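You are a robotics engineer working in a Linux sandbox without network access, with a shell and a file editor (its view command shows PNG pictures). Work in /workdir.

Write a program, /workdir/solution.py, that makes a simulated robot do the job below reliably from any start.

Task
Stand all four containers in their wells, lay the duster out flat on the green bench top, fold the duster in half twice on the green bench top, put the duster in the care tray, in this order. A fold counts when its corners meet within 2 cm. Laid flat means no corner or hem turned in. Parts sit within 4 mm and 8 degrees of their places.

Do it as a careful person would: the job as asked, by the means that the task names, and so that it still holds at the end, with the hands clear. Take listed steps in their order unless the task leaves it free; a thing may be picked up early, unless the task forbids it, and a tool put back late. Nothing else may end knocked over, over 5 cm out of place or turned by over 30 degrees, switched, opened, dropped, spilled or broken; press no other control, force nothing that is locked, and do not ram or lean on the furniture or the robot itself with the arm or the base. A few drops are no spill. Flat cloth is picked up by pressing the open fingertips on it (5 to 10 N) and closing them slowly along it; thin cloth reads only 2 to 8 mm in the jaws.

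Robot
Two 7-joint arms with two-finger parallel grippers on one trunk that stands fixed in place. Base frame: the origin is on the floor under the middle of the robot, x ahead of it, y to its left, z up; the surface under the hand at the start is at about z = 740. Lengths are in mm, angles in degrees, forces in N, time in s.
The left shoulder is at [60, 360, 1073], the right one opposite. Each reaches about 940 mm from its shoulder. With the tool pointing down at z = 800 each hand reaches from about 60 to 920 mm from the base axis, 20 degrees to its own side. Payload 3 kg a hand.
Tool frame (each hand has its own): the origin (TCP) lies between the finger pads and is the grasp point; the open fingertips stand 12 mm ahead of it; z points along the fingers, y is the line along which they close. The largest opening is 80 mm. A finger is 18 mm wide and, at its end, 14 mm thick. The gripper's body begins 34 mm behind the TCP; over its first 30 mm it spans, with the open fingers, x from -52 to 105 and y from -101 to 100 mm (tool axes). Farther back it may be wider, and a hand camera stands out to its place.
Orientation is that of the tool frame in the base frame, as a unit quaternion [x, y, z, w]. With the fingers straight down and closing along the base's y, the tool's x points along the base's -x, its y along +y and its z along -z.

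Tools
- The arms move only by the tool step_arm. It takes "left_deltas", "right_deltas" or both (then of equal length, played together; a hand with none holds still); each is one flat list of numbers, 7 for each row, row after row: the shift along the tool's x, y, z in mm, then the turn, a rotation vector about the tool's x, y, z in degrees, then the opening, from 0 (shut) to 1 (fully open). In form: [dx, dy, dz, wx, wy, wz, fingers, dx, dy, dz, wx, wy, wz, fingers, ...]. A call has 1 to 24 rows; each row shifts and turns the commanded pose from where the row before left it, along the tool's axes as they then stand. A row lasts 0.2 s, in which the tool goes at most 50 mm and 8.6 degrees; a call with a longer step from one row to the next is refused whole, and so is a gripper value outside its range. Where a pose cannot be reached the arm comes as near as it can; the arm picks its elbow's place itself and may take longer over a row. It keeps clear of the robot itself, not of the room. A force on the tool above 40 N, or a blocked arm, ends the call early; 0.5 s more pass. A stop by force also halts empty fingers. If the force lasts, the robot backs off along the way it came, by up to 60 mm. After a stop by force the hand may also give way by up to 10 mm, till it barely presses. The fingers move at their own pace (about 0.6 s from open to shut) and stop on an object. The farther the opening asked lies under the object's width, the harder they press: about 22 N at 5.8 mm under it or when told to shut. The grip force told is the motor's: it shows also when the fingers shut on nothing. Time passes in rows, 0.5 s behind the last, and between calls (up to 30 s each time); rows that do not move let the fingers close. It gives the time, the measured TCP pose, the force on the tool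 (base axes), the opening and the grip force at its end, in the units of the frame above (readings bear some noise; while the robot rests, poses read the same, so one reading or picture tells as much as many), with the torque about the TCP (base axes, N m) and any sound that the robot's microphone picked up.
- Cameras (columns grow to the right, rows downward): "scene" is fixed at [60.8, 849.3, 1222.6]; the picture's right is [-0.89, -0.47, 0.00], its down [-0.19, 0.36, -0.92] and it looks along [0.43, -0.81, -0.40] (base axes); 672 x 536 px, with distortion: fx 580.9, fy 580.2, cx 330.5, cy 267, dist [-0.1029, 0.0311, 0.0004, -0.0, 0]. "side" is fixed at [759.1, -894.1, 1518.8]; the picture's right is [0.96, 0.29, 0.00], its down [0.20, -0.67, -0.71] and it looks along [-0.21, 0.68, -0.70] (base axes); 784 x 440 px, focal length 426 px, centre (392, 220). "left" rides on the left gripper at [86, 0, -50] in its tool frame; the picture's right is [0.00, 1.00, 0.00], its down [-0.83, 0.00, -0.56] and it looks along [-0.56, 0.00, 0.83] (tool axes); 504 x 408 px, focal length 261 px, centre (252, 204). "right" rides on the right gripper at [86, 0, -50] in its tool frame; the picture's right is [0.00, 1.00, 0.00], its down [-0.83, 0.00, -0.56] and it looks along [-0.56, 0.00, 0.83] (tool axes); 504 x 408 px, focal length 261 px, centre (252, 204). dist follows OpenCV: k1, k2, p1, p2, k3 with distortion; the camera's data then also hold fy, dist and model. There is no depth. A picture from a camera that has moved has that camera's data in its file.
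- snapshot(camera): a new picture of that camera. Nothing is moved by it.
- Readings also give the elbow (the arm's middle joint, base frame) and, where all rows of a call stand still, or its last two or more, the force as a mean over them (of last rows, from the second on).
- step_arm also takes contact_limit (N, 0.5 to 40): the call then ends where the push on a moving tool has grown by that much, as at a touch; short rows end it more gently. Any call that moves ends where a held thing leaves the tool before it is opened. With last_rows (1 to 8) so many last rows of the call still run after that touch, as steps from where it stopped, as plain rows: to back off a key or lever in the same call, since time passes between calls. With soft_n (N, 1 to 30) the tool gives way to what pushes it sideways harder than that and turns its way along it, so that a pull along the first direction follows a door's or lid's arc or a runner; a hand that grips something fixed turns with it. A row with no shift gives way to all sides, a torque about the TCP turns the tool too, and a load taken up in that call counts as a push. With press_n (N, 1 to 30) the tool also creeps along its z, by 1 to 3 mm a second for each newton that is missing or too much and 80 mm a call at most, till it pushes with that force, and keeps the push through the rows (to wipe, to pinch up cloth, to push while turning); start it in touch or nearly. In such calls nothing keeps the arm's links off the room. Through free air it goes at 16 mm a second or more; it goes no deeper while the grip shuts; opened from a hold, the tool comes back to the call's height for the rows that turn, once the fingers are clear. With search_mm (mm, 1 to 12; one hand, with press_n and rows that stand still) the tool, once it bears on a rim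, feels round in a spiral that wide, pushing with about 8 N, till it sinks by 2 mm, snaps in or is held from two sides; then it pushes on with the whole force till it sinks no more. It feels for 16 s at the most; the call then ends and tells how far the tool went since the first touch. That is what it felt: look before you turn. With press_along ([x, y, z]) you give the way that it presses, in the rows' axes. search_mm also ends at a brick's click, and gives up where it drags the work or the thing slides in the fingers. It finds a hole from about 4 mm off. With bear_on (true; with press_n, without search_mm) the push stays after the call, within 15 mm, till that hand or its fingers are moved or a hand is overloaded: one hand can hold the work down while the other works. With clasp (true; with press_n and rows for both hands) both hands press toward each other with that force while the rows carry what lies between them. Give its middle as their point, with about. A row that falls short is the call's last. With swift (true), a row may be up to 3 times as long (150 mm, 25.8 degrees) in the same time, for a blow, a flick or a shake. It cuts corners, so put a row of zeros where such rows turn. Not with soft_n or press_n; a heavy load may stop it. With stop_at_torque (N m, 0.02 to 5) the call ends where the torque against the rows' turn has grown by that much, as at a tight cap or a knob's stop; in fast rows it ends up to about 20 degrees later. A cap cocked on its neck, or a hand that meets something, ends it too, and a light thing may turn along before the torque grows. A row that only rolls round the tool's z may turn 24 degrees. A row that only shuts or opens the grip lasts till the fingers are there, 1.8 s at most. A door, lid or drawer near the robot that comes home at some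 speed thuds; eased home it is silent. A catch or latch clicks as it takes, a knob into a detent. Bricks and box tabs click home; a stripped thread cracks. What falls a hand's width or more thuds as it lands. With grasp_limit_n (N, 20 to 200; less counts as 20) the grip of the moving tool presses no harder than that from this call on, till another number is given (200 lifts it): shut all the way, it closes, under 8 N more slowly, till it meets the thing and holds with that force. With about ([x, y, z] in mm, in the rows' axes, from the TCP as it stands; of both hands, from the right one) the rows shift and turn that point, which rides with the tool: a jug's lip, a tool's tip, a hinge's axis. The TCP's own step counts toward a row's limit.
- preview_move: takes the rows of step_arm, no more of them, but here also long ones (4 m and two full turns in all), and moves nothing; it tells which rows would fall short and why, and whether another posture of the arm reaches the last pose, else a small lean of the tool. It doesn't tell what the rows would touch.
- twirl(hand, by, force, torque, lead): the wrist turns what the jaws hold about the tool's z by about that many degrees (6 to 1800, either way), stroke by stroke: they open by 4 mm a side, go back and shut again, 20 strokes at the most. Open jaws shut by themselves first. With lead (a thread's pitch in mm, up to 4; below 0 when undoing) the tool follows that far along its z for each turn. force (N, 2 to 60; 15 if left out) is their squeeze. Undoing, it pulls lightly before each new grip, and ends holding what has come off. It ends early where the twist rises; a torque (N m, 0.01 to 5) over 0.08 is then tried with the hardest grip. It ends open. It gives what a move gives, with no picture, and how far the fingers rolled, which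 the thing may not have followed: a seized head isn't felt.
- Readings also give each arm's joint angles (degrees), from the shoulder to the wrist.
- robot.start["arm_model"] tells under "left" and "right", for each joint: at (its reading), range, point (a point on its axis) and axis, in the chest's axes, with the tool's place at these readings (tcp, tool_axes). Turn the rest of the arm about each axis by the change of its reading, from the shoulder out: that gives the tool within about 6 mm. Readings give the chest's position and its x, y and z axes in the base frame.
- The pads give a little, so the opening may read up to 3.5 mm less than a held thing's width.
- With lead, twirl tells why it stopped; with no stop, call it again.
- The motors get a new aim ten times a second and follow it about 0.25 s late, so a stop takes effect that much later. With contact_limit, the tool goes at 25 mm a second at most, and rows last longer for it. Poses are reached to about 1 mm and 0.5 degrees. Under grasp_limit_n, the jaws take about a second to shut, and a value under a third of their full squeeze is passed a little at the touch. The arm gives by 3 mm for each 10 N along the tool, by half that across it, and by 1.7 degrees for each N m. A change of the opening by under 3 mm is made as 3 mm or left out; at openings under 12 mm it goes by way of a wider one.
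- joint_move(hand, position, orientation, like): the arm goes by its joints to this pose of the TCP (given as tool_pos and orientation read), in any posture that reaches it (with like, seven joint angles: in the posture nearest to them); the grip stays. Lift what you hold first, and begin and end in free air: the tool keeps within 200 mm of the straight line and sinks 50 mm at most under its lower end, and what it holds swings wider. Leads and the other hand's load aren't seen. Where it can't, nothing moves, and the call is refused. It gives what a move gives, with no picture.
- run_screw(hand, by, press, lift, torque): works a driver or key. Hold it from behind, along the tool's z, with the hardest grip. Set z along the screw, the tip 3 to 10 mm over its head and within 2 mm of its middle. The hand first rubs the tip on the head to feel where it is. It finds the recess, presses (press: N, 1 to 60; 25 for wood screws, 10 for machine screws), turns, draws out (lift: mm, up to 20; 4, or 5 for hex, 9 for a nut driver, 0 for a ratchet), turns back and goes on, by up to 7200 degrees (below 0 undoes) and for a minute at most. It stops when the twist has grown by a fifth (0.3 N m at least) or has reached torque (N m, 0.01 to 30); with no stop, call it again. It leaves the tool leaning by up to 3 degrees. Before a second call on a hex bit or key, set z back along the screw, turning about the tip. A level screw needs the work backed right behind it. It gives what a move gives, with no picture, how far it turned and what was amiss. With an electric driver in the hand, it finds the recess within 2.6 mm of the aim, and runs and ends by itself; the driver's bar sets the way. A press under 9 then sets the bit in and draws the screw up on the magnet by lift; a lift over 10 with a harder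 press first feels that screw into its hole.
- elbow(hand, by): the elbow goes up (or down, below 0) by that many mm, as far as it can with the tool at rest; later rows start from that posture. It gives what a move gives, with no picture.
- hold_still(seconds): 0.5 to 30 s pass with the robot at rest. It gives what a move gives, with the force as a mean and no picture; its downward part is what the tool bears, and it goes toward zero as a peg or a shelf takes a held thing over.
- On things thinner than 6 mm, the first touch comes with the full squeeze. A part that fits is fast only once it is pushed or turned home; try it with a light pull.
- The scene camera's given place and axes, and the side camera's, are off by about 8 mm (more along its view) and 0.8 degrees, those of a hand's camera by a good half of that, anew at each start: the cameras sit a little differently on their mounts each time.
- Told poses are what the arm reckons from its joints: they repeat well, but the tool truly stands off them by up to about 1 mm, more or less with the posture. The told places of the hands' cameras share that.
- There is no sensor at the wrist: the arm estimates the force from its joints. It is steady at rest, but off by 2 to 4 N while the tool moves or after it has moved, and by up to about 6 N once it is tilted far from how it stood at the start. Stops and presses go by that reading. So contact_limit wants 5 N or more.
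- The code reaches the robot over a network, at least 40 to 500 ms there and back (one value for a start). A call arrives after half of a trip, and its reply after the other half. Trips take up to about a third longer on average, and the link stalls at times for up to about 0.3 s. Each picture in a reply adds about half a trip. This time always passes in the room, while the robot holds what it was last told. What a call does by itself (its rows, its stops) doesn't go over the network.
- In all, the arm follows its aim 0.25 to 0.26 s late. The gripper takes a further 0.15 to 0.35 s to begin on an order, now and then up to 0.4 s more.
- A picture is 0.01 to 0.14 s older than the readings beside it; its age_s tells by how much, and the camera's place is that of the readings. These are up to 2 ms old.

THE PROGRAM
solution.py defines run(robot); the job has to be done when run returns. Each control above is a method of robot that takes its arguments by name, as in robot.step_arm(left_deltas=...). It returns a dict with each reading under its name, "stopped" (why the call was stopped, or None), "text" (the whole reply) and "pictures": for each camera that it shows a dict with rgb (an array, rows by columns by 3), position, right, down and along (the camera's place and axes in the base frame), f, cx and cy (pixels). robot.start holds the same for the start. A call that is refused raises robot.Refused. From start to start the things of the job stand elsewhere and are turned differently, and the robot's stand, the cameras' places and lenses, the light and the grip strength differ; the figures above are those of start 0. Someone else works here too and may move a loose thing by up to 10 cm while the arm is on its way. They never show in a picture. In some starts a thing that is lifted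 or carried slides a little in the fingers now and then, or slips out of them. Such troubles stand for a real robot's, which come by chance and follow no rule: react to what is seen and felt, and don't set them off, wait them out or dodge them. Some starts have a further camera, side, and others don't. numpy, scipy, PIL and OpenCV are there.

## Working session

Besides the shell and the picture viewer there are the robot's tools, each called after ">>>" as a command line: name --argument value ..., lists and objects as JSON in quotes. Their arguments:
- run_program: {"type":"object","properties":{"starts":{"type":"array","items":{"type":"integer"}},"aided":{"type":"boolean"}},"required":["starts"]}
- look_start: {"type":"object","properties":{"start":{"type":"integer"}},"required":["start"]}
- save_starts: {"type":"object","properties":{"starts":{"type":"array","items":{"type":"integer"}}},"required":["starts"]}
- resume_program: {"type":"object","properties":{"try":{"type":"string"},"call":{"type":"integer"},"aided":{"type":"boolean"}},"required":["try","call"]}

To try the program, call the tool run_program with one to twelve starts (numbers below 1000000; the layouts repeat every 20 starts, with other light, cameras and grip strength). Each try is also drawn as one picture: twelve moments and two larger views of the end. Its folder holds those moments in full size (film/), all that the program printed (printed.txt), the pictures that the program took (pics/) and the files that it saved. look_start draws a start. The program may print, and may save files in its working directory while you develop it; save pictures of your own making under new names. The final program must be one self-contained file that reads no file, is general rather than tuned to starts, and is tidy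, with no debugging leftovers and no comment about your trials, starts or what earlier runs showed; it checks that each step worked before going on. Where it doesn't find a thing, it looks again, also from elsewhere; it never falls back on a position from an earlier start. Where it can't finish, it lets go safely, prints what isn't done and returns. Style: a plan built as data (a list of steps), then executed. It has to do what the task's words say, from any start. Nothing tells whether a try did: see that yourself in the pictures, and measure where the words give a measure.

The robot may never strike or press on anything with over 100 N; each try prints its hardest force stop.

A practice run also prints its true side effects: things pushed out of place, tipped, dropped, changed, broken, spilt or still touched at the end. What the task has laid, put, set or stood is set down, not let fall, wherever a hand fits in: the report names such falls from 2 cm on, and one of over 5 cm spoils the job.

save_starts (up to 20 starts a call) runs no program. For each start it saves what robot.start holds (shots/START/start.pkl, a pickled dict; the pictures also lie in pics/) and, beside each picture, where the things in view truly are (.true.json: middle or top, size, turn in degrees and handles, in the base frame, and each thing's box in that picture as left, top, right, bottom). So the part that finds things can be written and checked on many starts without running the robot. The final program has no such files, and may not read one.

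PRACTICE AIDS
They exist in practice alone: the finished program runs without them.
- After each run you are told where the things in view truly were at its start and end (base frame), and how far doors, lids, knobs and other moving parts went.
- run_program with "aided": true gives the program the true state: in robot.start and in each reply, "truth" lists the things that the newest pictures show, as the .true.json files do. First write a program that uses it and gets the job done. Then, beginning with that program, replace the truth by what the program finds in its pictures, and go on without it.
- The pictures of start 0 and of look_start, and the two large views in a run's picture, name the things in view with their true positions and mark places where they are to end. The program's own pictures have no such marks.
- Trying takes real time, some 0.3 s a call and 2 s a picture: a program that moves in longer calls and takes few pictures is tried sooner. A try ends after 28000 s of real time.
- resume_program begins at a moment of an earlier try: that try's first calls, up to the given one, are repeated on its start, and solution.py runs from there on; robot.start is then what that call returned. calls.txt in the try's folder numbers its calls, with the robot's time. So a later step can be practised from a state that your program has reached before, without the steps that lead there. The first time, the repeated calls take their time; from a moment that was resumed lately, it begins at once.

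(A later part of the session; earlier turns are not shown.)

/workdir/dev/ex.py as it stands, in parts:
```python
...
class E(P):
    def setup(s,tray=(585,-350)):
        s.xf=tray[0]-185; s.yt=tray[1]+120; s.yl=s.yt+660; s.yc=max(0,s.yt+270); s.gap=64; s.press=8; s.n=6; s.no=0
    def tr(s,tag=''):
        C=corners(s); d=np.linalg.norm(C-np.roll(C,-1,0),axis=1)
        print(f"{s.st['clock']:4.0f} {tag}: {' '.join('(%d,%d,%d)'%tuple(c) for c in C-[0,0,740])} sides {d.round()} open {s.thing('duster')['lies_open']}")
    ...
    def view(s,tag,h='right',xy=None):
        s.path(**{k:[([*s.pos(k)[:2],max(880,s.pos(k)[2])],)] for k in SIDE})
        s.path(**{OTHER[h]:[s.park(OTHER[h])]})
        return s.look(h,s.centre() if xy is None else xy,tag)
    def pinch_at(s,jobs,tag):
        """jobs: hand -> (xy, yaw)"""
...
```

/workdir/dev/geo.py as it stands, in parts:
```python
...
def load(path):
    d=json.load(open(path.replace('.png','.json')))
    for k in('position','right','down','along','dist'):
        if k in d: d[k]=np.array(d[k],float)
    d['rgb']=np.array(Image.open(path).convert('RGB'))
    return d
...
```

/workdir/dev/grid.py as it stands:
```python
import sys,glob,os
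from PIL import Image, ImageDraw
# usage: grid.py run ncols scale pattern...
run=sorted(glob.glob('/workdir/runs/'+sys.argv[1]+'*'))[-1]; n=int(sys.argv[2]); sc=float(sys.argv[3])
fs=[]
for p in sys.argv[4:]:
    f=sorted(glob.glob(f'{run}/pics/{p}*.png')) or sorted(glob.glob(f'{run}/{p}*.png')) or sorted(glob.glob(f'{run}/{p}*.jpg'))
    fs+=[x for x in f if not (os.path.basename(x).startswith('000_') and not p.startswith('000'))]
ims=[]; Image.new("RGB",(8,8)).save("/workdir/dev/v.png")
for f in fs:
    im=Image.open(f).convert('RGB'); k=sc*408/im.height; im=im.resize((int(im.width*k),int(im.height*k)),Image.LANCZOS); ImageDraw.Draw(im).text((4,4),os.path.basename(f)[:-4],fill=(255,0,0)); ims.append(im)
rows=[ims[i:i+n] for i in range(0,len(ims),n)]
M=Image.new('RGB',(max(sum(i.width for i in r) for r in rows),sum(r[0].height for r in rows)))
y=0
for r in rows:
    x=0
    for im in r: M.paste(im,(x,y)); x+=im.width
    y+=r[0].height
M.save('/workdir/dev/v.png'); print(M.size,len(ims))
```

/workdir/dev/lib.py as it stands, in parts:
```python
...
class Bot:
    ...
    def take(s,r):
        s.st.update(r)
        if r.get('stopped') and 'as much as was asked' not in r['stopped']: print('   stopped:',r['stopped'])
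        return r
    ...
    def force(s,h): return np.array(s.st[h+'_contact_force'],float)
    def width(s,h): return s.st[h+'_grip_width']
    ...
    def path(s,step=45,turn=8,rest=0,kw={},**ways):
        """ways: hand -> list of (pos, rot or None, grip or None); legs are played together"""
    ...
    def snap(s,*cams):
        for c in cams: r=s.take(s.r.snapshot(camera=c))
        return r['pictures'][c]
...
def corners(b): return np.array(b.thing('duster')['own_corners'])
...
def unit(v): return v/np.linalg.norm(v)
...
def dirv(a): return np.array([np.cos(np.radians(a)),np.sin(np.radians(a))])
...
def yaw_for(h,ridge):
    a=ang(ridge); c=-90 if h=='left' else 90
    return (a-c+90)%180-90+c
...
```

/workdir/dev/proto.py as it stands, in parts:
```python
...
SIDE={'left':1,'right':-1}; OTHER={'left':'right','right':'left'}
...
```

View /workdir/dev/v.png

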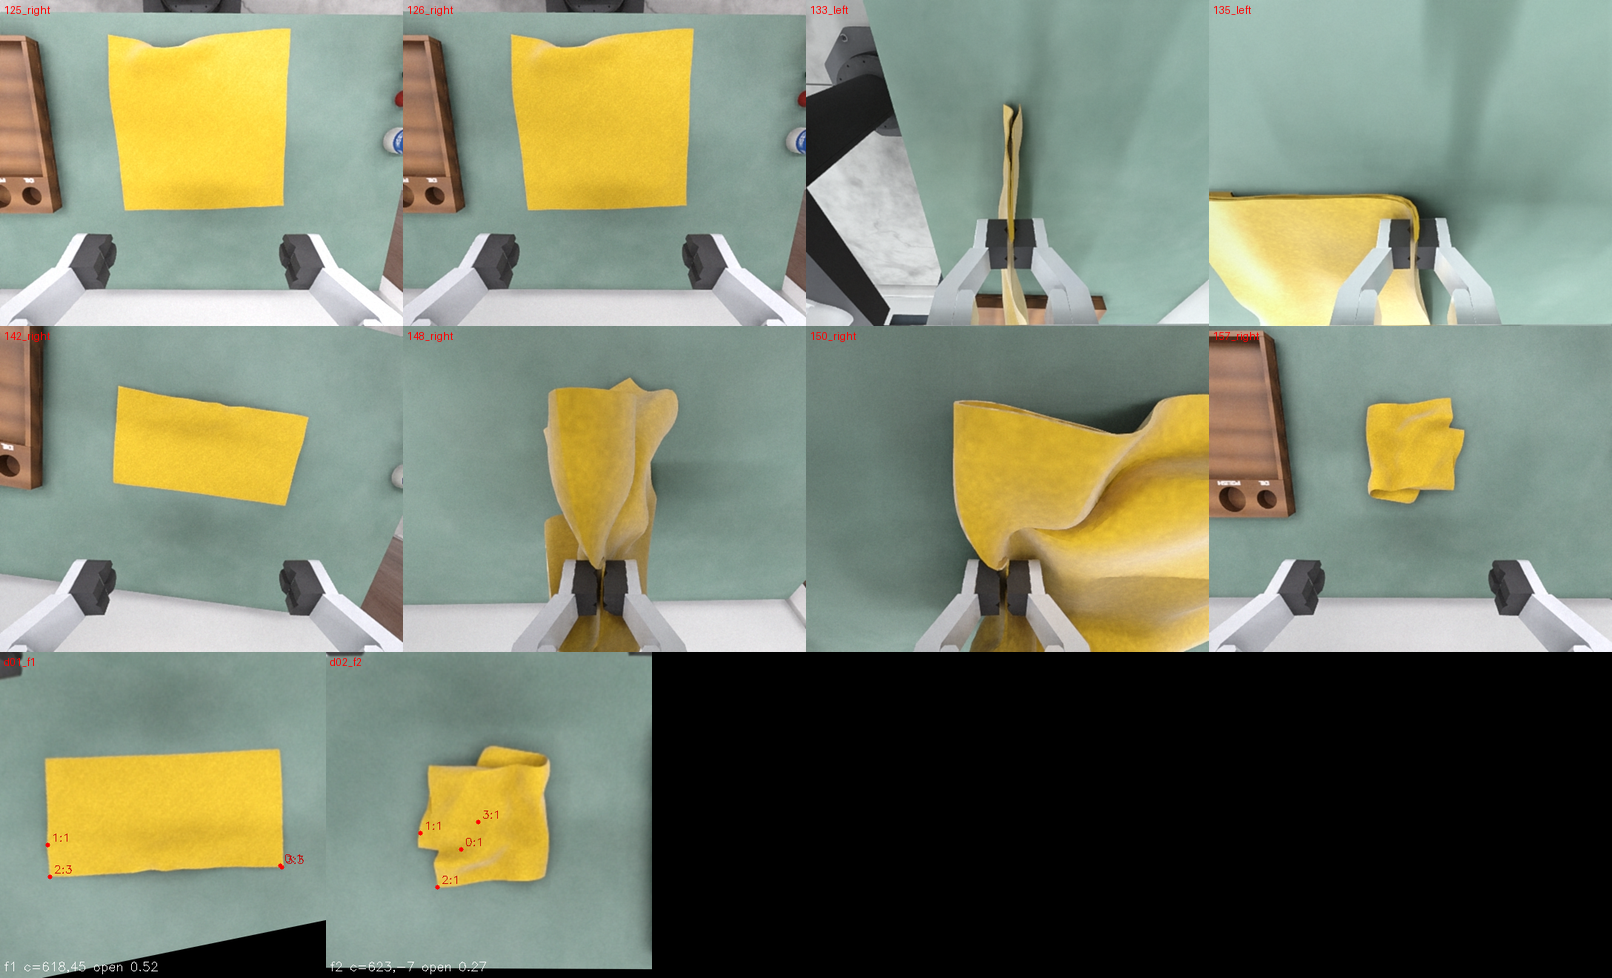

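```bash
cd /workdir; cat >> dev/ex.py <<'E'
    def foldlay(s,H,d,half=158,shift=(0,0),back=100):
        P={h:s.pos(h)[:2]+shift for h in H}; z=740+half-6
        s.path(step=25,rest=4,**{h:[([*s.pos(h)[:2],810],),([*(P[h]-d*back*.3),z+25],),([*(P[h]-d*back),z+25],)] for h in H}); s.snap(H[0]); s.tr('hang')
        s.path(step=25,rest=1,**{h:[([*(P[h]+d*(a-back)),zz],) for a,zz in((80,z-20),(185,780),(215,762))] for h in H}); s.snap(H[0]); s.tr('laid')
        s.path(rest=1,**{h:[(None,None,.45)] for h in H})
        s.path(step=15,**{h:[([*(s.pos(h)[:2]+d*12),810],)] for h in H})
E
cat > solution.py <<'E'
import sys; sys.path.insert(0,'/workdir/dev')
from ex import *
def run(robot):
    b=E(robot); b.setup(); b.snap('right'); H=['left','right']
    C=corners(b)[:,:2]; l=(C[1]+C[2])/2; r=(C[0]+C[3])/2; t=unit(l-r)
    b.pinch_at({'left':(l-t*14,yaw_for('left',t)),'right':(r+t*14,yaw_for('right',t))},'f1')
    b.foldlay(H,np.array([t[1],-t[0]]))
    b.view('f1')
    C=corners(b)[:,:2]; l=(C[1]+C[2])/2; r=(C[0]+C[3])/2; t=unit(l-r); n=np.array([t[1],-t[0]]); m=(l+r)/2
    b.path(right=[([*(m+n*15-t*150),950],ori(ang(n)))],left=[([*(m+n*144+t*150),950],ori(ang(n)-90))])
    b.pinch_at({'right':(m+n*15,ang(n)),'left':(m+n*144,ang(n)-180)},'f2')
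    b.foldlay(H,-t)
    b.view('f2')
E
```

```text
(no output)
```

>>> resume_program --try "015_start4" --call 92 --aided true

```text
start 4: the program ran to its end; ended at 316 s after 28 calls; force stops 0; side effects: none; picture: runs/017_start4/film.png
truly, at the start (base frame, mm): light oil bottle middle [764.0, 28.0, 790.0], turned -125.0 degrees; metal polish pot middle [679.0, 311.0, 766.0], turned -30.0 degrees; grease tub middle [585.0, 169.0, 770.0], turned 25.0 degrees; wax stick middle [575.0, 347.0, 771.0], turned -132.0 degrees; duster middle [690.0, -43.0, 760.0], its own corners [[676.0, -68.0, 741.0], [673.0, 66.0, 742.0], [662.0, -48.0, 817.0], [657.0, -173.0, 741.0]], 23% lying open; green bench top top [660.0, -35.0, 740.0], turned 90.0 degrees; care tray top [554.0, -350.0, 748.0], turned 90.0 degrees; care tray middle [585.0, -350.0, 754.0], turned -90.0 degrees
truly, at the end (base frame, mm): light oil bottle middle [430.0, 403.0, 790.0], turned -126.0 degrees; metal polish pot middle [597.0, 406.0, 766.0], turned -30.0 degrees; grease tub middle [523.0, 404.0, 770.0], turned 26.0 degrees; wax stick middle [481.0, 405.0, 771.0], turned -134.0 degrees; duster middle [632.0, 46.0, 743.0], its own corners [[568.0, -113.0, 741.0], [556.0, 204.0, 741.0], [550.0, 202.0, 746.0], [561.0, -116.0, 743.0]], 52% lying open; green bench top top [660.0, -35.0, 740.0], turned 90.0 degrees; care tray top [554.0, -350.0, 748.0], turned 90.0 degrees; light switch rocker middle [933.0, 250.0, 1193.0], turned to 7.0 degrees (shut -7.0, open 7.0)
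truly, parts that move: light switch rocker turns from -7 (shut) to 7 (open) degrees: 7 at the start, 7 to 7 on the way, 7 at the end
  pinch f1 [(array([571.8, 185.9, 754. ]), 2.8), (array([583.2, -93.4, 754. ]), 2.4)]
 265 hang: (493,-116,22) (478,200,23) (461,198,25) (478,-118,23) sides [316.  17. 316.  15.] open 0.08
 269 laid: (567,-113,1) (557,205,1) (551,203,5) (560,-115,3) sides [318.   7. 318.   8.] open 0.49
 281 f1: (568,-113,1) (556,204,1) (550,202,6) (561,-116,3) sides [317.   8. 318.   8.] open 0.52
   stopped: stopped in row 7 (left hand): the arm was blocked (arm near the other arm); the commanded pose is now the measured one
  pinch f2 [(array([576.4, -30.6, 863.8]), 0.0), (array([699.3, 127.5, 862.1]), 0.0)]
 298 hang: (568,-113,1) (556,204,1) (550,202,6) (561,-116,3) sides [317.   8. 318.   8.] open 0.52
 302 laid: (568,-113,1) (556,204,1) (550,202,6) (561,-116,3) sides [317.   8. 318.   8.] open 0.52
 315 f2: (568,-113,1) (556,204,1) (550,202,6) (561,-116,3) sides [317.   8. 318.   8.] open 0.52
```

```bash
cd /workdir; python3 dev/grid.py 017_start4 4 .8 13 14 15 16 d0 film/1
```

```text
(1612, 978) 10
```

View /workdir/dev/v.png

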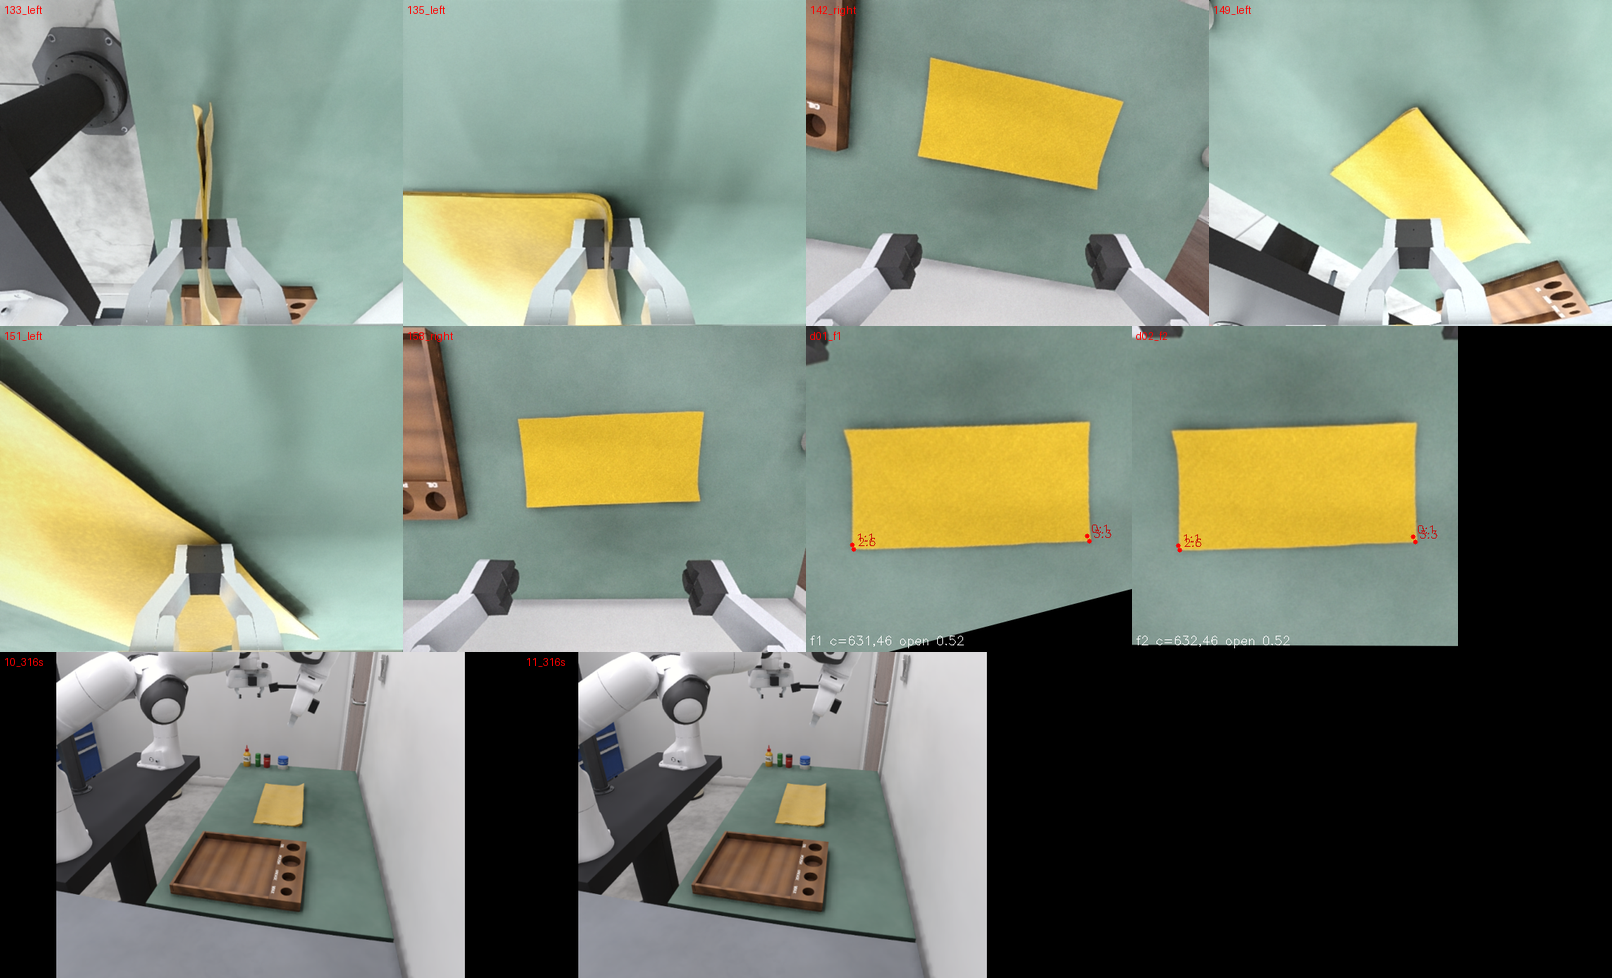

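```bash
cd /workdir; cat >> dev/ex.py <<'E'
    def bar(s,c,a,L,z):
        return {h:([*(np.array(c)+SIDE[h]*dirv(a)*L/2),z],ori(a-180*(h=='left'))) for h in SIDE}
    def bars(s,L,*pts,**kw):
        B=[s.bar(c,a,L,z) for c,a,z in pts]
        return s.path(**{h:[q[h] for q in B] for h in SIDE},**kw)
    def fold(s,end,a,sg,extra=0):
        """lift by the ridge, turn to angle a, lay so that the spine ends at end, travelling along sg*normal"""
        v=(s.pos('left')-s.pos('right'))[:2]; L=np.linalg.norm(v)+extra; a0=ang(v); c0=(s.pos('left')+s.pos('right'))[:2]/2
        d=dirv(a-90)*sg; st=np.array(end)-d*235; z=892
        pts=[(c0,a0,810),(c0,a0,z+25)]+[(c0+(st-c0)*f,a0+(a-a0)*f,z+25) for f in np.linspace(0,1,7)[1:]]
        s.bars(L,*pts,step=30,rest=5); s.snap('left'); s.tr('hang')
        s.bars(L,*[(st+d*k,a,zz) for k,zz in((80,z-20),(185,780),(215,762))],step=25,rest=1); s.snap('left'); s.tr('laid')
        s.path(rest=1,**{h:[(None,None,.45)] for h in SIDE})
        s.path(step=15,**{h:[([*(s.pos(h)[:2]+d*12),810],)] for h in SIDE})
E
cat > solution.py <<'E'
import sys; sys.path.insert(0,'/workdir/dev')
from ex import *
def run(robot):
    b=E(robot); b.setup(); b.snap('right'); H=['left','right']
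    C=corners(b)[:,:2]; l=(C[1]+C[2])/2; r=(C[0]+C[3])/2; t=unit(l-r)
    b.pinch_at({'left':(l-t*14,yaw_for('left',t)),'right':(r+t*14,yaw_for('right',t))},'f1')
    b.fold((b.xf+190,40),0,1)
    b.path(right=[([430,-250,950],ori(45))],left=[(b.pos('left')+[0,50,130],ori(-130))])
    b.view('f1')
    C=corners(b)[:,:2]; l=(C[1]+C[2])/2; r=(C[0]+C[3])/2; t=unit(l-r); n=np.array([t[1],-t[0]]); m=(l+r)/2
    b.bars(300,(m+n*79,ang(-n),950))
    b.pinch_at({'left':(m+n*15,ang(-n)-180),'right':(m+n*144,ang(-n))},'f2')
    b.fold((b.xf+280,0),90,1)
    b.bars(300,((b.xf+280,0),90,900))
    b.view('f2')
E
```

```text
(no output)
```

>>> resume_program --try "015_start4" --call 92 --aided true

```text
start 4: the program ran to its end; ended at 330 s after 31 calls; force stops 0; side effects: none; picture: runs/018_start4/film.png
truly, at the start (base frame, mm): light oil bottle middle [764.0, 28.0, 790.0], turned -125.0 degrees; metal polish pot middle [679.0, 311.0, 766.0], turned -30.0 degrees; grease tub middle [585.0, 169.0, 770.0], turned 25.0 degrees; wax stick middle [575.0, 347.0, 771.0], turned -132.0 degrees; duster middle [690.0, -43.0, 760.0], its own corners [[676.0, -68.0, 741.0], [673.0, 66.0, 742.0], [662.0, -48.0, 817.0], [657.0, -173.0, 741.0]], 23% lying open; green bench top top [660.0, -35.0, 740.0], turned 90.0 degrees; care tray top [554.0, -350.0, 748.0], turned 90.0 degrees; care tray middle [585.0, -350.0, 754.0], turned -90.0 degrees
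truly, at the end (base frame, mm): light oil bottle middle [430.0, 403.0, 790.0], turned -126.0 degrees; metal polish pot middle [597.0, 406.0, 766.0], turned -30.0 degrees; grease tub middle [523.0, 404.0, 770.0], turned 26.0 degrees; wax stick middle [481.0, 405.0, 771.0], turned -134.0 degrees; duster middle [580.0, 10.0, 746.0], its own corners [[498.0, 83.0, 741.0], [580.0, 83.0, 741.0], [586.0, 86.0, 742.0], [497.0, 85.0, 743.0]], 26% lying open; green bench top top [660.0, -35.0, 740.0], turned 90.0 degrees; care tray top [554.0, -350.0, 748.0], turned 90.0 degrees; light switch rocker middle [933.0, 250.0, 1193.0], turned to 7.0 degrees (shut -7.0, open 7.0)
truly, parts that move: light switch rocker turns from -7 (shut) to 7 (open) degrees: 7 at the start, 7 to 7 on the way, 7 at the end; door lever turns from 0 (shut) to 40 (open) degrees: -0 at the start, -0 to -0 on the way, -0 at the end
  pinch f1 [(array([571.9, 186.9, 753.9]), 2.8), (array([582.8, -93.1, 753.9]), 2.8)]
 267 hang: (431,236,21) (744,272,23) (743,289,25) (429,253,22) sides [315.  17. 316.  17.] open 0.1
 271 laid: (428,190,1) (745,198,1) (743,209,6) (426,195,2) sides [317.  12. 317.   5.] open 0.48
 288 f1: (428,190,1) (745,199,1) (743,209,6) (426,196,2) sides [317.  11. 317.   6.] open 0.5
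  pinch f2 [(array([587. , 186.4, 755. ]), 4.0), (array([589.8,  56. , 754.3]), 2.8)]
   stopped: stopped in row 1 (left hand): the arm was blocked (arm near the other arm); the commanded pose is now the measured one
 312 hang: (448,194,1) (726,201,1) (723,208,6) (446,199,2) sides [278.   9. 277.   5.] open 0.46
   stopped: stopped in row 15 (left hand): the arm was blocked (forearm on the other arm); the commanded pose is now the measured one
 316 laid: (498,83,1) (581,82,1) (586,86,3) (497,85,3) sides [83.  7. 89.  3.] open 0.21
   stopped: stopped in row 1 (left hand): the arm was blocked (arm near the other arm); the commanded pose is now the measured one
 330 f2: (498,83,1) (580,83,1) (586,86,2) (497,85,3) sides [82.  7. 89.  3.] open 0.26
```

```bash
cd /workdir; python3 dev/grid.py 018_start4 4 .8 13 14 15 16 d0 film/1; tail -2 runs/018_start4/calls.txt
```

```text
(1612, 978) 10
122 329.7 s step_arm
123 330.1 s snapshot
```

View /workdir/dev/v.png

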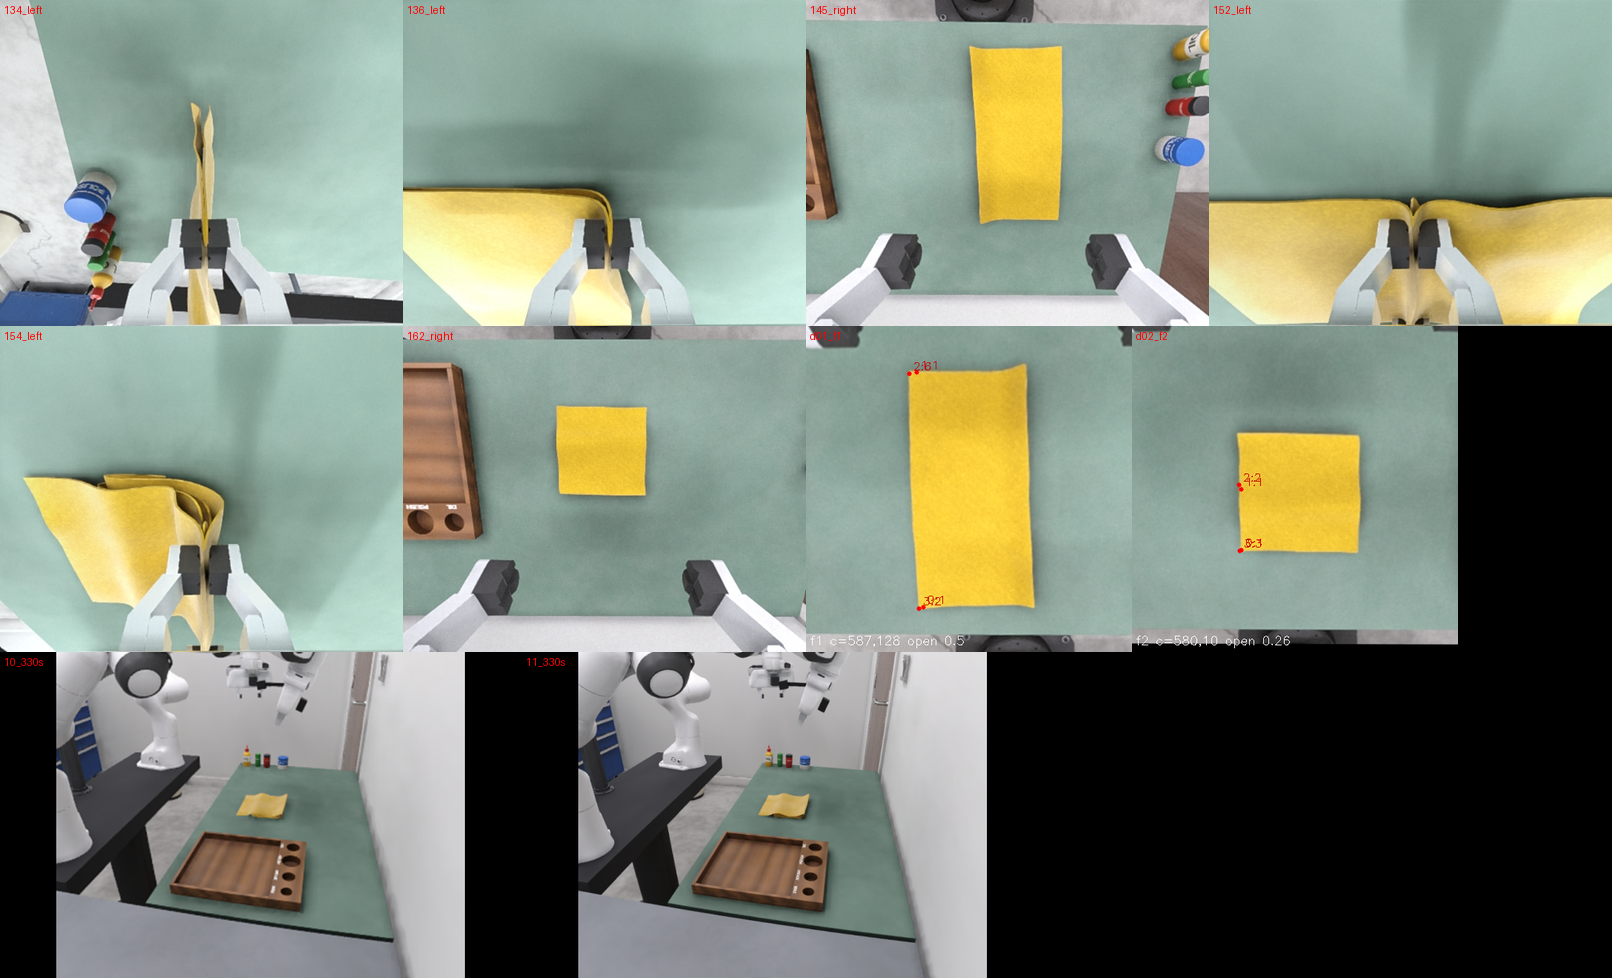

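```bash
cd /workdir; grep snapshot runs/018_start4/calls.txt | tail -6; cat >> dev/ex.py <<'E'
    lean=0
    def bar(s,c,a,L,z):
        return {h:([*(np.array(c)+SIDE[h]*dirv(a)*L/2),z],ori(a-180*(h=='left'),s.lean)) for h in SIDE}
    def pinch_bar(s,c,a,L,tag):
        g=s.gap/80; s.grip={h:g for h in SIDE}
        s.bars(max(L,300),(c,a,880)); s.bars(L,(c,a,800),(c,a,760),step=30,rest=1)
        rows=[0,0,0,0,0,0,g]*7
        for i in range(1,s.n+1): rows+=[0,0,0,0,0,0,g*(1-i/s.n)]
        rows+=[0]*7*2
        s.take(s.r.step_arm(left_deltas=rows,right_deltas=rows,press_n=s.press))
        s.grip={h:0 for h in SIDE}
        print('  pinch',tag,[(s.pos(h),s.width(h)) for h in SIDE])
E
cat > solution.py <<'E'
import sys; sys.path.insert(0,'/workdir/dev')
from ex import *
def run(robot):
    b=E(robot); b.setup(); b.snap('right'); H=['left','right']
    C=corners(b)[:,:2]; l=(C[1]+C[2])/2; r=(C[0]+C[3])/2; t=unit(l-r); n=np.array([t[1],-t[0]]); m=(l+r)/2
    b.lean=12
    b.go('right',[500,-150,950],ori(45))
    b.pinch_bar(m+n*79,ang(-n),132,'f2')
    b.fold((b.xf+280,0),90,1)
    b.bars(300,((b.xf+280,0),90,900))
    b.view('f2')
E
```

```text
99 267.8 s snapshot
101 271.7 s snapshot
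108 288.1 s snapshot
114 311.9 s snapshot
116 316.2 s snapshot
123 330.1 s snapshot
```

>>> resume_program --try "018_start4" --call 108 --aided true

```text
start 4: the program ran to its end; ended at 331 s after 16 calls; force stops 0; side effects: none; picture: runs/019_start4/film.png
truly, at the start (base frame, mm): light oil bottle middle [764.0, 28.0, 790.0], turned -125.0 degrees; metal polish pot middle [679.0, 311.0, 766.0], turned -30.0 degrees; grease tub middle [585.0, 169.0, 770.0], turned 25.0 degrees; wax stick middle [575.0, 347.0, 771.0], turned -132.0 degrees; duster middle [690.0, -43.0, 760.0], its own corners [[676.0, -68.0, 741.0], [673.0, 66.0, 742.0], [662.0, -48.0, 817.0], [657.0, -173.0, 741.0]], 23% lying open; green bench top top [660.0, -35.0, 740.0], turned 90.0 degrees; care tray top [554.0, -350.0, 748.0], turned 90.0 degrees; care tray middle [585.0, -350.0, 754.0], turned -90.0 degrees
truly, at the end (base frame, mm): light oil bottle middle [430.0, 403.0, 790.0], turned -126.0 degrees; metal polish pot middle [597.0, 406.0, 766.0], turned -30.0 degrees; grease tub middle [523.0, 404.0, 770.0], turned 26.0 degrees; wax stick middle [481.0, 405.0, 771.0], turned -134.0 degrees; duster middle [606.0, 11.0, 745.0], its own corners [[529.0, 83.0, 742.0], [533.0, 85.0, 741.0], [587.0, 90.0, 741.0], [527.0, 86.0, 743.0]], 27% lying open; green bench top top [660.0, -35.0, 740.0], turned 90.0 degrees; care tray top [554.0, -350.0, 748.0], turned 90.0 degrees; light switch rocker middle [933.0, 250.0, 1193.0], turned to 7.0 degrees (shut -7.0, open 7.0)
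truly, parts that move: light switch rocker turns from -7 (shut) to 7 (open) degrees: 7 at the start, 7 to 7 on the way, 7 at the end; door lever turns from 0 (shut) to 40 (open) degrees: -0 at the start, -0 to -0 on the way, -0 at the end
  pinch f2 [(array([587.3, 182.8, 756.6]), 4.0), (array([590.5,  55.7, 755.4]), 3.2)]
 312 hang: (437,79,20) (438,81,21) (470,87,28) (420,80,25) sides [ 2. 33. 51. 18.] open 0.07
 316 laid: (523,79,2) (528,81,1) (581,87,1) (522,82,3) sides [ 5. 53. 59.  3.] open 0.24
 331 f2: (529,83,2) (533,85,1) (587,90,1) (527,86,3) sides [ 5. 54. 60.  4.] open 0.27
```

```bash
cd /workdir; python3 dev/grid.py 019_start4 4 .8 15 16 d0; tail -2 runs/019_start4/calls.txt
```

```text
(1535, 326) 4
123 330.7 s step_arm
124 331.1 s snapshot
```

View /workdir/dev/v.png

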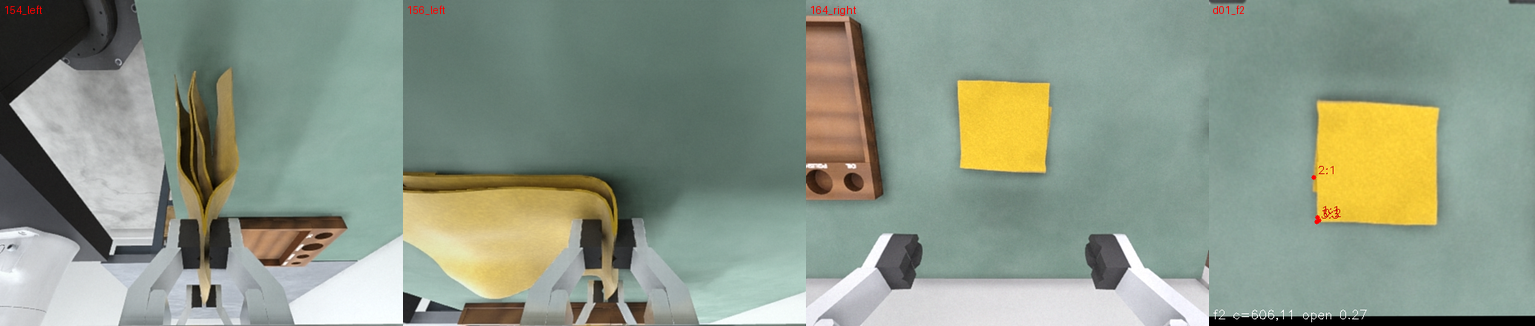

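```bash
cd /workdir; python3 - <<'E'
import json
for s in range(20):
    T={}
    for c in('scene','side','left','right'):
        try:
            for t in json.load(open(f'shots/{s}/pics/000_{c}.true.json'))['things']:
                if 'centre' in t or t['name'].startswith('green'): T[t['name']]=t
        except FileNotFoundError: pass
    b=T['green bench top']['top']
    print(s,'xf',b[0]-260,'yt',b[1]-195,'yl',b[1]+465,[ (n.split()[-1],T[n]['centre'][:2]) for n in T if n not in('green bench top',) and 'switch' not in n and 'door' not in n and 'tray' not in n])
E
cat >> dev/ex.py <<'E'
    def edgefold(s,y,extra=0):
        v=(s.pos('left')-s.pos('right'))[:2]; L=np.linalg.norm(v)+extra; a0=ang(v); c0=(s.pos('left')+s.pos('right'))[:2]/2
        st=np.array([s.xf-45,y]); z=892; a=90; d=np.array([1,0])
        pts=[(c0,a0,810),(c0,a0,z+25)]+[(c0+(st-c0)*f,a0+(a-a0)*f,z+25) for f in np.linspace(0,1,4)[1:]]+[(st,a,z-35)]
        s.bars(L,*pts,step=30,rest=1); s.snap('left'); s.tr('hang')
        s.bars(L,*[(st+d*k,a,zz) for k,zz in((110,z-45),(210,778),(250,762))],step=25,rest=1); s.snap('left'); s.tr('laid')
        s.path(rest=1,**{h:[(None,None,.45)] for h in SIDE})
        s.path(step=15,**{h:[([*(s.pos(h)[:2]+d*12),810],)] for h in SIDE})
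E
cat > solution.py <<'E'
import sys; sys.path.insert(0,'/workdir/dev')
from ex import *
def run(robot):
    b=E(robot); b.setup(); b.snap('right'); H=['left','right']
    C=corners(b)[:,:2]; l=(C[1]+C[2])/2; r=(C[0]+C[3])/2; t=unit(l-r); n=np.array([t[1],-t[0]]); m=(l+r)/2
    b.lean=12
    b.go('right',[500,-150,950],ori(45))
    b.pinch_bar(m+n*76,ang(-n),136,'f2')
    b.edgefold(-40,4)
    b.bars(300,((b.xf+200,0),90,900))
    b.bars(136,((300,0),90,917),((205,0),90,917),((205,0),90,857)); print(b.pos('left'),b.pos('right'))
    b.bars(136,((205,-100),90,857)); print(b.pos('left'),b.pos('right'))
    b.bars(300,((400,0),90,950))
    b.view('f2')
E
```

```text
0 xf 400.0 yt -230.0 yl 430.0 [('bottle', [456.0, 219.0]), ('pot', [644.0, 215.0]), ('tub', [714.0, 143.0]), ('stick', [619.0, 290.0]), ('duster', [683.0, -21.0])]
1 xf 450.0 yt -380.0 yl 280.0 [('bottle', [851.0, -31.0]), ('pot', [637.0, 99.0]), ('tub', [544.0, 158.0]), ('stick', [774.0, 178.0]), ('duster', [619.0, -190.0])]
2 xf 450.0 yt -280.0 yl 380.0 [('bottle', [724.0, 92.0]), ('pot', [738.0, 249.0]), ('tub', [628.0, 368.0]), ('stick', [849.0, 319.0]), ('duster', [623.0, -22.0])]
3 xf 350.0 yt -230.0 yl 430.0 [('bottle', [431.0, 213.0]), ('pot', [565.0, 245.0]), ('tub', [511.0, 173.0]), ('stick', [492.0, 292.0]), ('duster', [537.0, -42.0])]
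4 xf 400.0 yt -230.0 yl 430.0 [('bottle', [764.0, 28.0]), ('pot', [679.0, 311.0]), ('tub', [585.0, 169.0]), ('stick', [575.0, 347.0]), ('duster', [690.0, -43.0])]
5 xf 350.0 yt -280.0 yl 380.0 [('bottle', [650.0, 103.0]), ('pot', [525.0, 107.0]), ('tub', [454.0, 193.0]), ('stick', [626.0, 253.0]), ('duster', [581.0, -127.0])]
6 xf 300.0 yt -230.0 yl 430.0 [('bottle', [471.0, 353.0]), ('pot', [719.0, 236.0]), ('tub', [542.0, 301.0]), ('stick', [667.0, 89.0]), ('duster', [531.0, -43.0])]
7 xf 400.0 yt -230.0 yl 430.0 [('bottle', [576.0, 304.0]), ('pot', [477.0, 134.0]), ('tub', [718.0, 325.0]), ('stick', [462.0, 318.0]), ('duster', [722.0, 7.0])]
8 xf 450.0 yt -230.0 yl 430.0 [('bottle', [502.0, 114.0]), ('pot', [508.0, 230.0]), ('tub', [682.0, 308.0]), ('stick', [722.0, 165.0]), ('duster', [681.0, -52.0])]
9 xf 350.0 yt -280.0 yl 380.0 [('bottle', [607.0, 134.0]), ('pot', [459.0, 112.0]), ('tub', [557.0, 300.0]), ('stick', [574.0, 221.0]), ('duster', [534.0, -99.0])]Traceback (most recent call last):
  File "<stdin>", line 9, in <module>
KeyError: 'green bench top'
```

>>> resume_program --try "018_start4" --call 108 --aided true

```text
start 4: the program ran to its end; ended at 340 s after 19 calls; force stops 0; side effects: none; picture: runs/020_start4/film.png
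truly, at the start (base frame, mm): light oil bottle middle [764.0, 28.0, 790.0], turned -125.0 degrees; metal polish pot middle [679.0, 311.0, 766.0], turned -30.0 degrees; grease tub middle [585.0, 169.0, 770.0], turned 25.0 degrees; wax stick middle [575.0, 347.0, 771.0], turned -132.0 degrees; duster middle [690.0, -43.0, 760.0], its own corners [[676.0, -68.0, 741.0], [673.0, 66.0, 742.0], [662.0, -48.0, 817.0], [657.0, -173.0, 741.0]], 23% lying open; green bench top top [660.0, -35.0, 740.0], turned 90.0 degrees; care tray top [554.0, -350.0, 748.0], turned 90.0 degrees; care tray middle [585.0, -350.0, 754.0], turned -90.0 degrees
truly, at the end (base frame, mm): light oil bottle middle [430.0, 403.0, 790.0], turned -126.0 degrees; metal polish pot middle [597.0, 406.0, 766.0], turned -30.0 degrees; grease tub middle [523.0, 404.0, 770.0], turned 26.0 degrees; wax stick middle [481.0, 405.0, 771.0], turned -134.0 degrees; duster middle [548.0, -34.0, 745.0], its own corners [[470.0, 38.0, 741.0], [489.0, 43.0, 742.0], [495.0, 50.0, 741.0], [467.0, 40.0, 743.0]], 26% lying open; green bench top top [660.0, -35.0, 740.0], turned 90.0 degrees; care tray top [554.0, -350.0, 748.0], turned 90.0 degrees; care tray middle [585.0, -350.0, 754.0], turned -90.0 degrees
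truly, parts that move: light switch rocker turns from -7 (shut) to 7 (open) degrees: 7 at the start, 7 to 7 on the way, 7 at the end
  pinch f2 [(array([587.9, 188.7, 756.9]), 3.6), (array([590.5,  57. , 755.7]), 3.2)]
 314 hang: (348,37,-38) (373,39,-33) (386,39,-29) (320,37,-30) sides [26. 14. 66. 29.] open 0.07
 318 laid: (474,38,3) (489,43,2) (495,49,1) (473,42,4) sides [16.  9. 23.  4.] open 0.24
[204.1  68.5 857.9] [205.8 -66.1 857.8]
[205.   35.6 858.1] [206.2 -80.5 857.4]
 339 f2: (470,38,1) (489,43,2) (495,50,1) (467,40,3) sides [20.  9. 30.  4.] open 0.26
```

```bash
cd /workdir; python3 dev/grid.py 020_start4 4 .8 15 16 d0; tail -2 runs/020_start4/calls.txt
```

```text
(1535, 326) 4
126 338.9 s step_arm
127 339.3 s snapshot
```

View /workdir/dev/v.png

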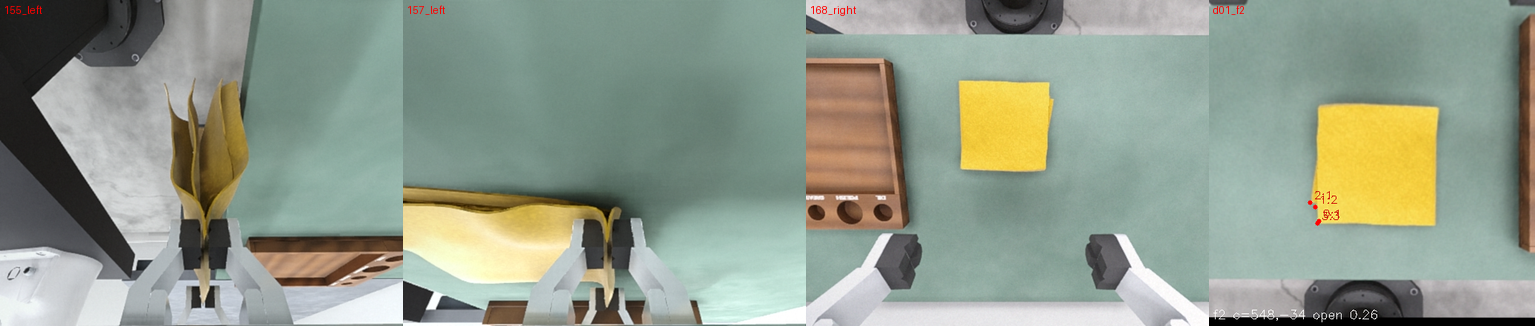

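```bash
cd /workdir; python3 - <<'E'
import json
for s in range(10,20):
    T={}
    for c in('scene','side','left','right'):
        try:
            for t in json.load(open(f'shots/{s}/pics/000_{c}.true.json'))['things']:
                if 'centre' in t: T[t['name']]=t
        except FileNotFoundError: pass
    b=T['care tray']['centre']
    print(s,'xf',b[0]-185,'yt',b[1]+120,[ (n.split()[-1],T[n]['centre'][:2]) for n in T if 'switch' not in n and 'door' not in n and 'tray' not in n])
E
cat > solution.py <<'E'
import sys; sys.path.insert(0,'/workdir/dev')
from ex import *
def run(robot):
    b=E(robot); b.setup(); b.snap('right'); H=['left','right']
    C=corners(b)[:,:2]; l=(C[1]+C[2])/2; r=(C[0]+C[3])/2; t=unit(l-r); n=np.array([t[1],-t[0]]); m=(l+r)/2
    b.lean=12
    b.go('right',[500,-150,950],ori(45))
    b.pinch_bar(m+n*76,ang(-n),136,'f2')
    L=np.linalg.norm(b.pos('left')-b.pos('right')); c=(b.pos('left')+b.pos('right'))[:2]/2
    b.bars(L,(c,90,917),((560,0),90,917),step=25,rest=5)
    for lean,e in((12,0),(12,-6),(6,-4),(6,0),(2,0),(2,4),(12,0),(18,0),(24,0),(24,4)):
        b.lean=lean; b.bars(L+e,((560,0),90,917),rest=4); b.snap('left'); b.tr(f'{lean} {e} F {b.force("left")[1]:.0f} {b.force("right")[1]:.0f}')
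E
```

```text
10 xf 500.0 yt -230.0 [('bottle', [566.0, 318.0]), ('pot', [846.0, 338.0]), ('tub', [640.0, 208.0]), ('stick', [588.0, 207.0]), ('duster', [719.0, -20.0])]
11 xf 250.0 yt -280.0 [('bottle', [458.0, 221.0]), ('pot', [669.0, 98.0]), ('tub', [362.0, 103.0]), ('stick', [516.0, 335.0]), ('duster', [474.0, -82.0])]
12 xf 300.0 yt -280.0 [('bottle', [565.0, 244.0]), ('pot', [367.0, 199.0]), ('tub', [504.0, 181.0]), ('stick', [670.0, 98.0]), ('duster', [566.0, -58.0])]
13 xf 300.0 yt -330.0 [('bottle', [584.0, 92.0]), ('pot', [498.0, 136.0]), ('tub', [369.0, 260.0]), ('stick', [636.0, 242.0]), ('duster', [538.0, -154.0])]
14 xf 400.0 yt -230.0 [('bottle', [804.0, 47.0]), ('pot', [594.0, 345.0]), ('tub', [692.0, 174.0]), ('stick', [595.0, 140.0]), ('duster', [601.0, -16.0])]
15 xf 300.0 yt -230.0 [('bottle', [528.0, 144.0]), ('pot', [598.0, 282.0]), ('tub', [357.0, 235.0]), ('stick', [567.0, 208.0]), ('duster', [566.0, -62.0])]
16 xf 350.0 yt -280.0 [('bottle', [463.0, 204.0]), ('pot', [534.0, 255.0]), ('tub', [734.0, 345.0]), ('stick', [644.0, 131.0]), ('duster', [663.0, -36.0])]
17 xf 300.0 yt -230.0 [('bottle', [515.0, 233.0]), ('pot', [588.0, 290.0]), ('tub', [404.0, 296.0]), ('stick', [469.0, 162.0]), ('duster', [512.0, -14.0])]
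18 xf 300.0 yt -380.0 [('bottle', [756.0, 77.0]), ('pot', [642.0, 225.0]), ('tub', [446.0, 138.0]), ('stick', [588.0, -13.0]), ('duster', [587.0, -112.0])]
19 xf 400.0 yt -380.0 [('bottle', [709.0, -13.0]), ('pot', [676.0, 98.0]), ('tub', [769.0, 57.0]), ('stick', [807.0, 155.0]), ('duster', [646.0, -227.0])]
```

>>> resume_program --try "018_start4" --call 108 --aided true

```text
start 4: the program ran to its end; ended at 339 s after 26 calls; force stops 0; side effects: ca cloth is still touched; picture: runs/021_start4/film.png
truly, at the start (base frame, mm): light oil bottle middle [764.0, 28.0, 790.0], turned -125.0 degrees; metal polish pot middle [679.0, 311.0, 766.0], turned -30.0 degrees; grease tub middle [585.0, 169.0, 770.0], turned 25.0 degrees; wax stick middle [575.0, 347.0, 771.0], turned -132.0 degrees; duster middle [690.0, -43.0, 760.0], its own corners [[676.0, -68.0, 741.0], [673.0, 66.0, 742.0], [662.0, -48.0, 817.0], [657.0, -173.0, 741.0]], 23% lying open; green bench top top [660.0, -35.0, 740.0], turned 90.0 degrees; care tray top [554.0, -350.0, 748.0], turned 90.0 degrees; care tray middle [585.0, -350.0, 754.0], turned -90.0 degrees
truly, at the end (base frame, mm): light oil bottle middle [430.0, 403.0, 790.0], turned -126.0 degrees; metal polish pot middle [597.0, 406.0, 766.0], turned -30.0 degrees; grease tub middle [523.0, 404.0, 770.0], turned 26.0 degrees; wax stick middle [481.0, 405.0, 771.0], turned -134.0 degrees; duster middle [562.0, 7.0, 845.0], its own corners [[538.0, 71.0, 769.0], [570.0, 79.0, 773.0], [591.0, 79.0, 777.0], [515.0, 63.0, 777.0]], 9% lying open; green bench top top [660.0, -35.0, 740.0], turned 90.0 degrees; care tray top [554.0, -350.0, 748.0], turned 90.0 degrees; care tray middle [585.0, -350.0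, 754.0], turned -90.0 degrees
truly, parts that move: light switch rocker turns from -7 (shut) to 7 (open) degrees: 7 at the start, 7 to 7 on the way, 7 at the end
  pinch f2 [(array([587.9, 188.7, 756.9]), 3.6), (array([590.5,  57. , 755.7]), 3.2)]
 315 12 0 F 0 -0: (560,77,24) (584,79,30) (595,78,34) (530,80,32) sides [25. 12. 65. 31.] open 0.08
 318 12 -6 F 0 -1: (562,72,22) (584,75,29) (596,75,33) (535,77,31) sides [23. 13. 61. 29.] open 0.08
 320 6 -4 F -1 -0: (554,78,22) (582,76,26) (593,80,31) (543,82,28) sides [28. 13. 50. 13.] open 0.08
 323 6 0 F -2 0: (557,77,22) (581,75,26) (593,79,31) (544,80,27) sides [24. 14. 49. 14.] open 0.08
 325 2 0 F -4 1: (558,78,23) (578,76,24) (591,82,30) (549,80,25) sides [20. 16. 42.  9.] open 0.08
 328 2 4 F -5 4: (557,78,24) (576,76,25) (589,81,31) (546,79,26) sides [19. 15. 43. 11.] open 0.08
 330 12 0 F -1 4: (557,77,23) (579,77,27) (591,77,32) (533,80,31) sides [22. 13. 58. 25.] open 0.08
 333 18 0 F 1 2: (542,73,26) (577,77,29) (591,76,33) (522,69,34) sides [35. 15. 69. 22.] open 0.08
 335 24 0 F -0 1: (533,69,31) (563,80,35) (586,84,40) (512,58,39) sides [32. 24. 78. 25.] open 0.1
 338 24 4 F -1 2: (537,71,29) (570,79,33) (591,79,37) (514,61,37) sides [34. 21. 79. 26.] open 0.09
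```

```bash
cd /workdir; python3 dev/grid.py 021_start4 5 .7 15 16 17
```

```text
(1760, 570) 10
```

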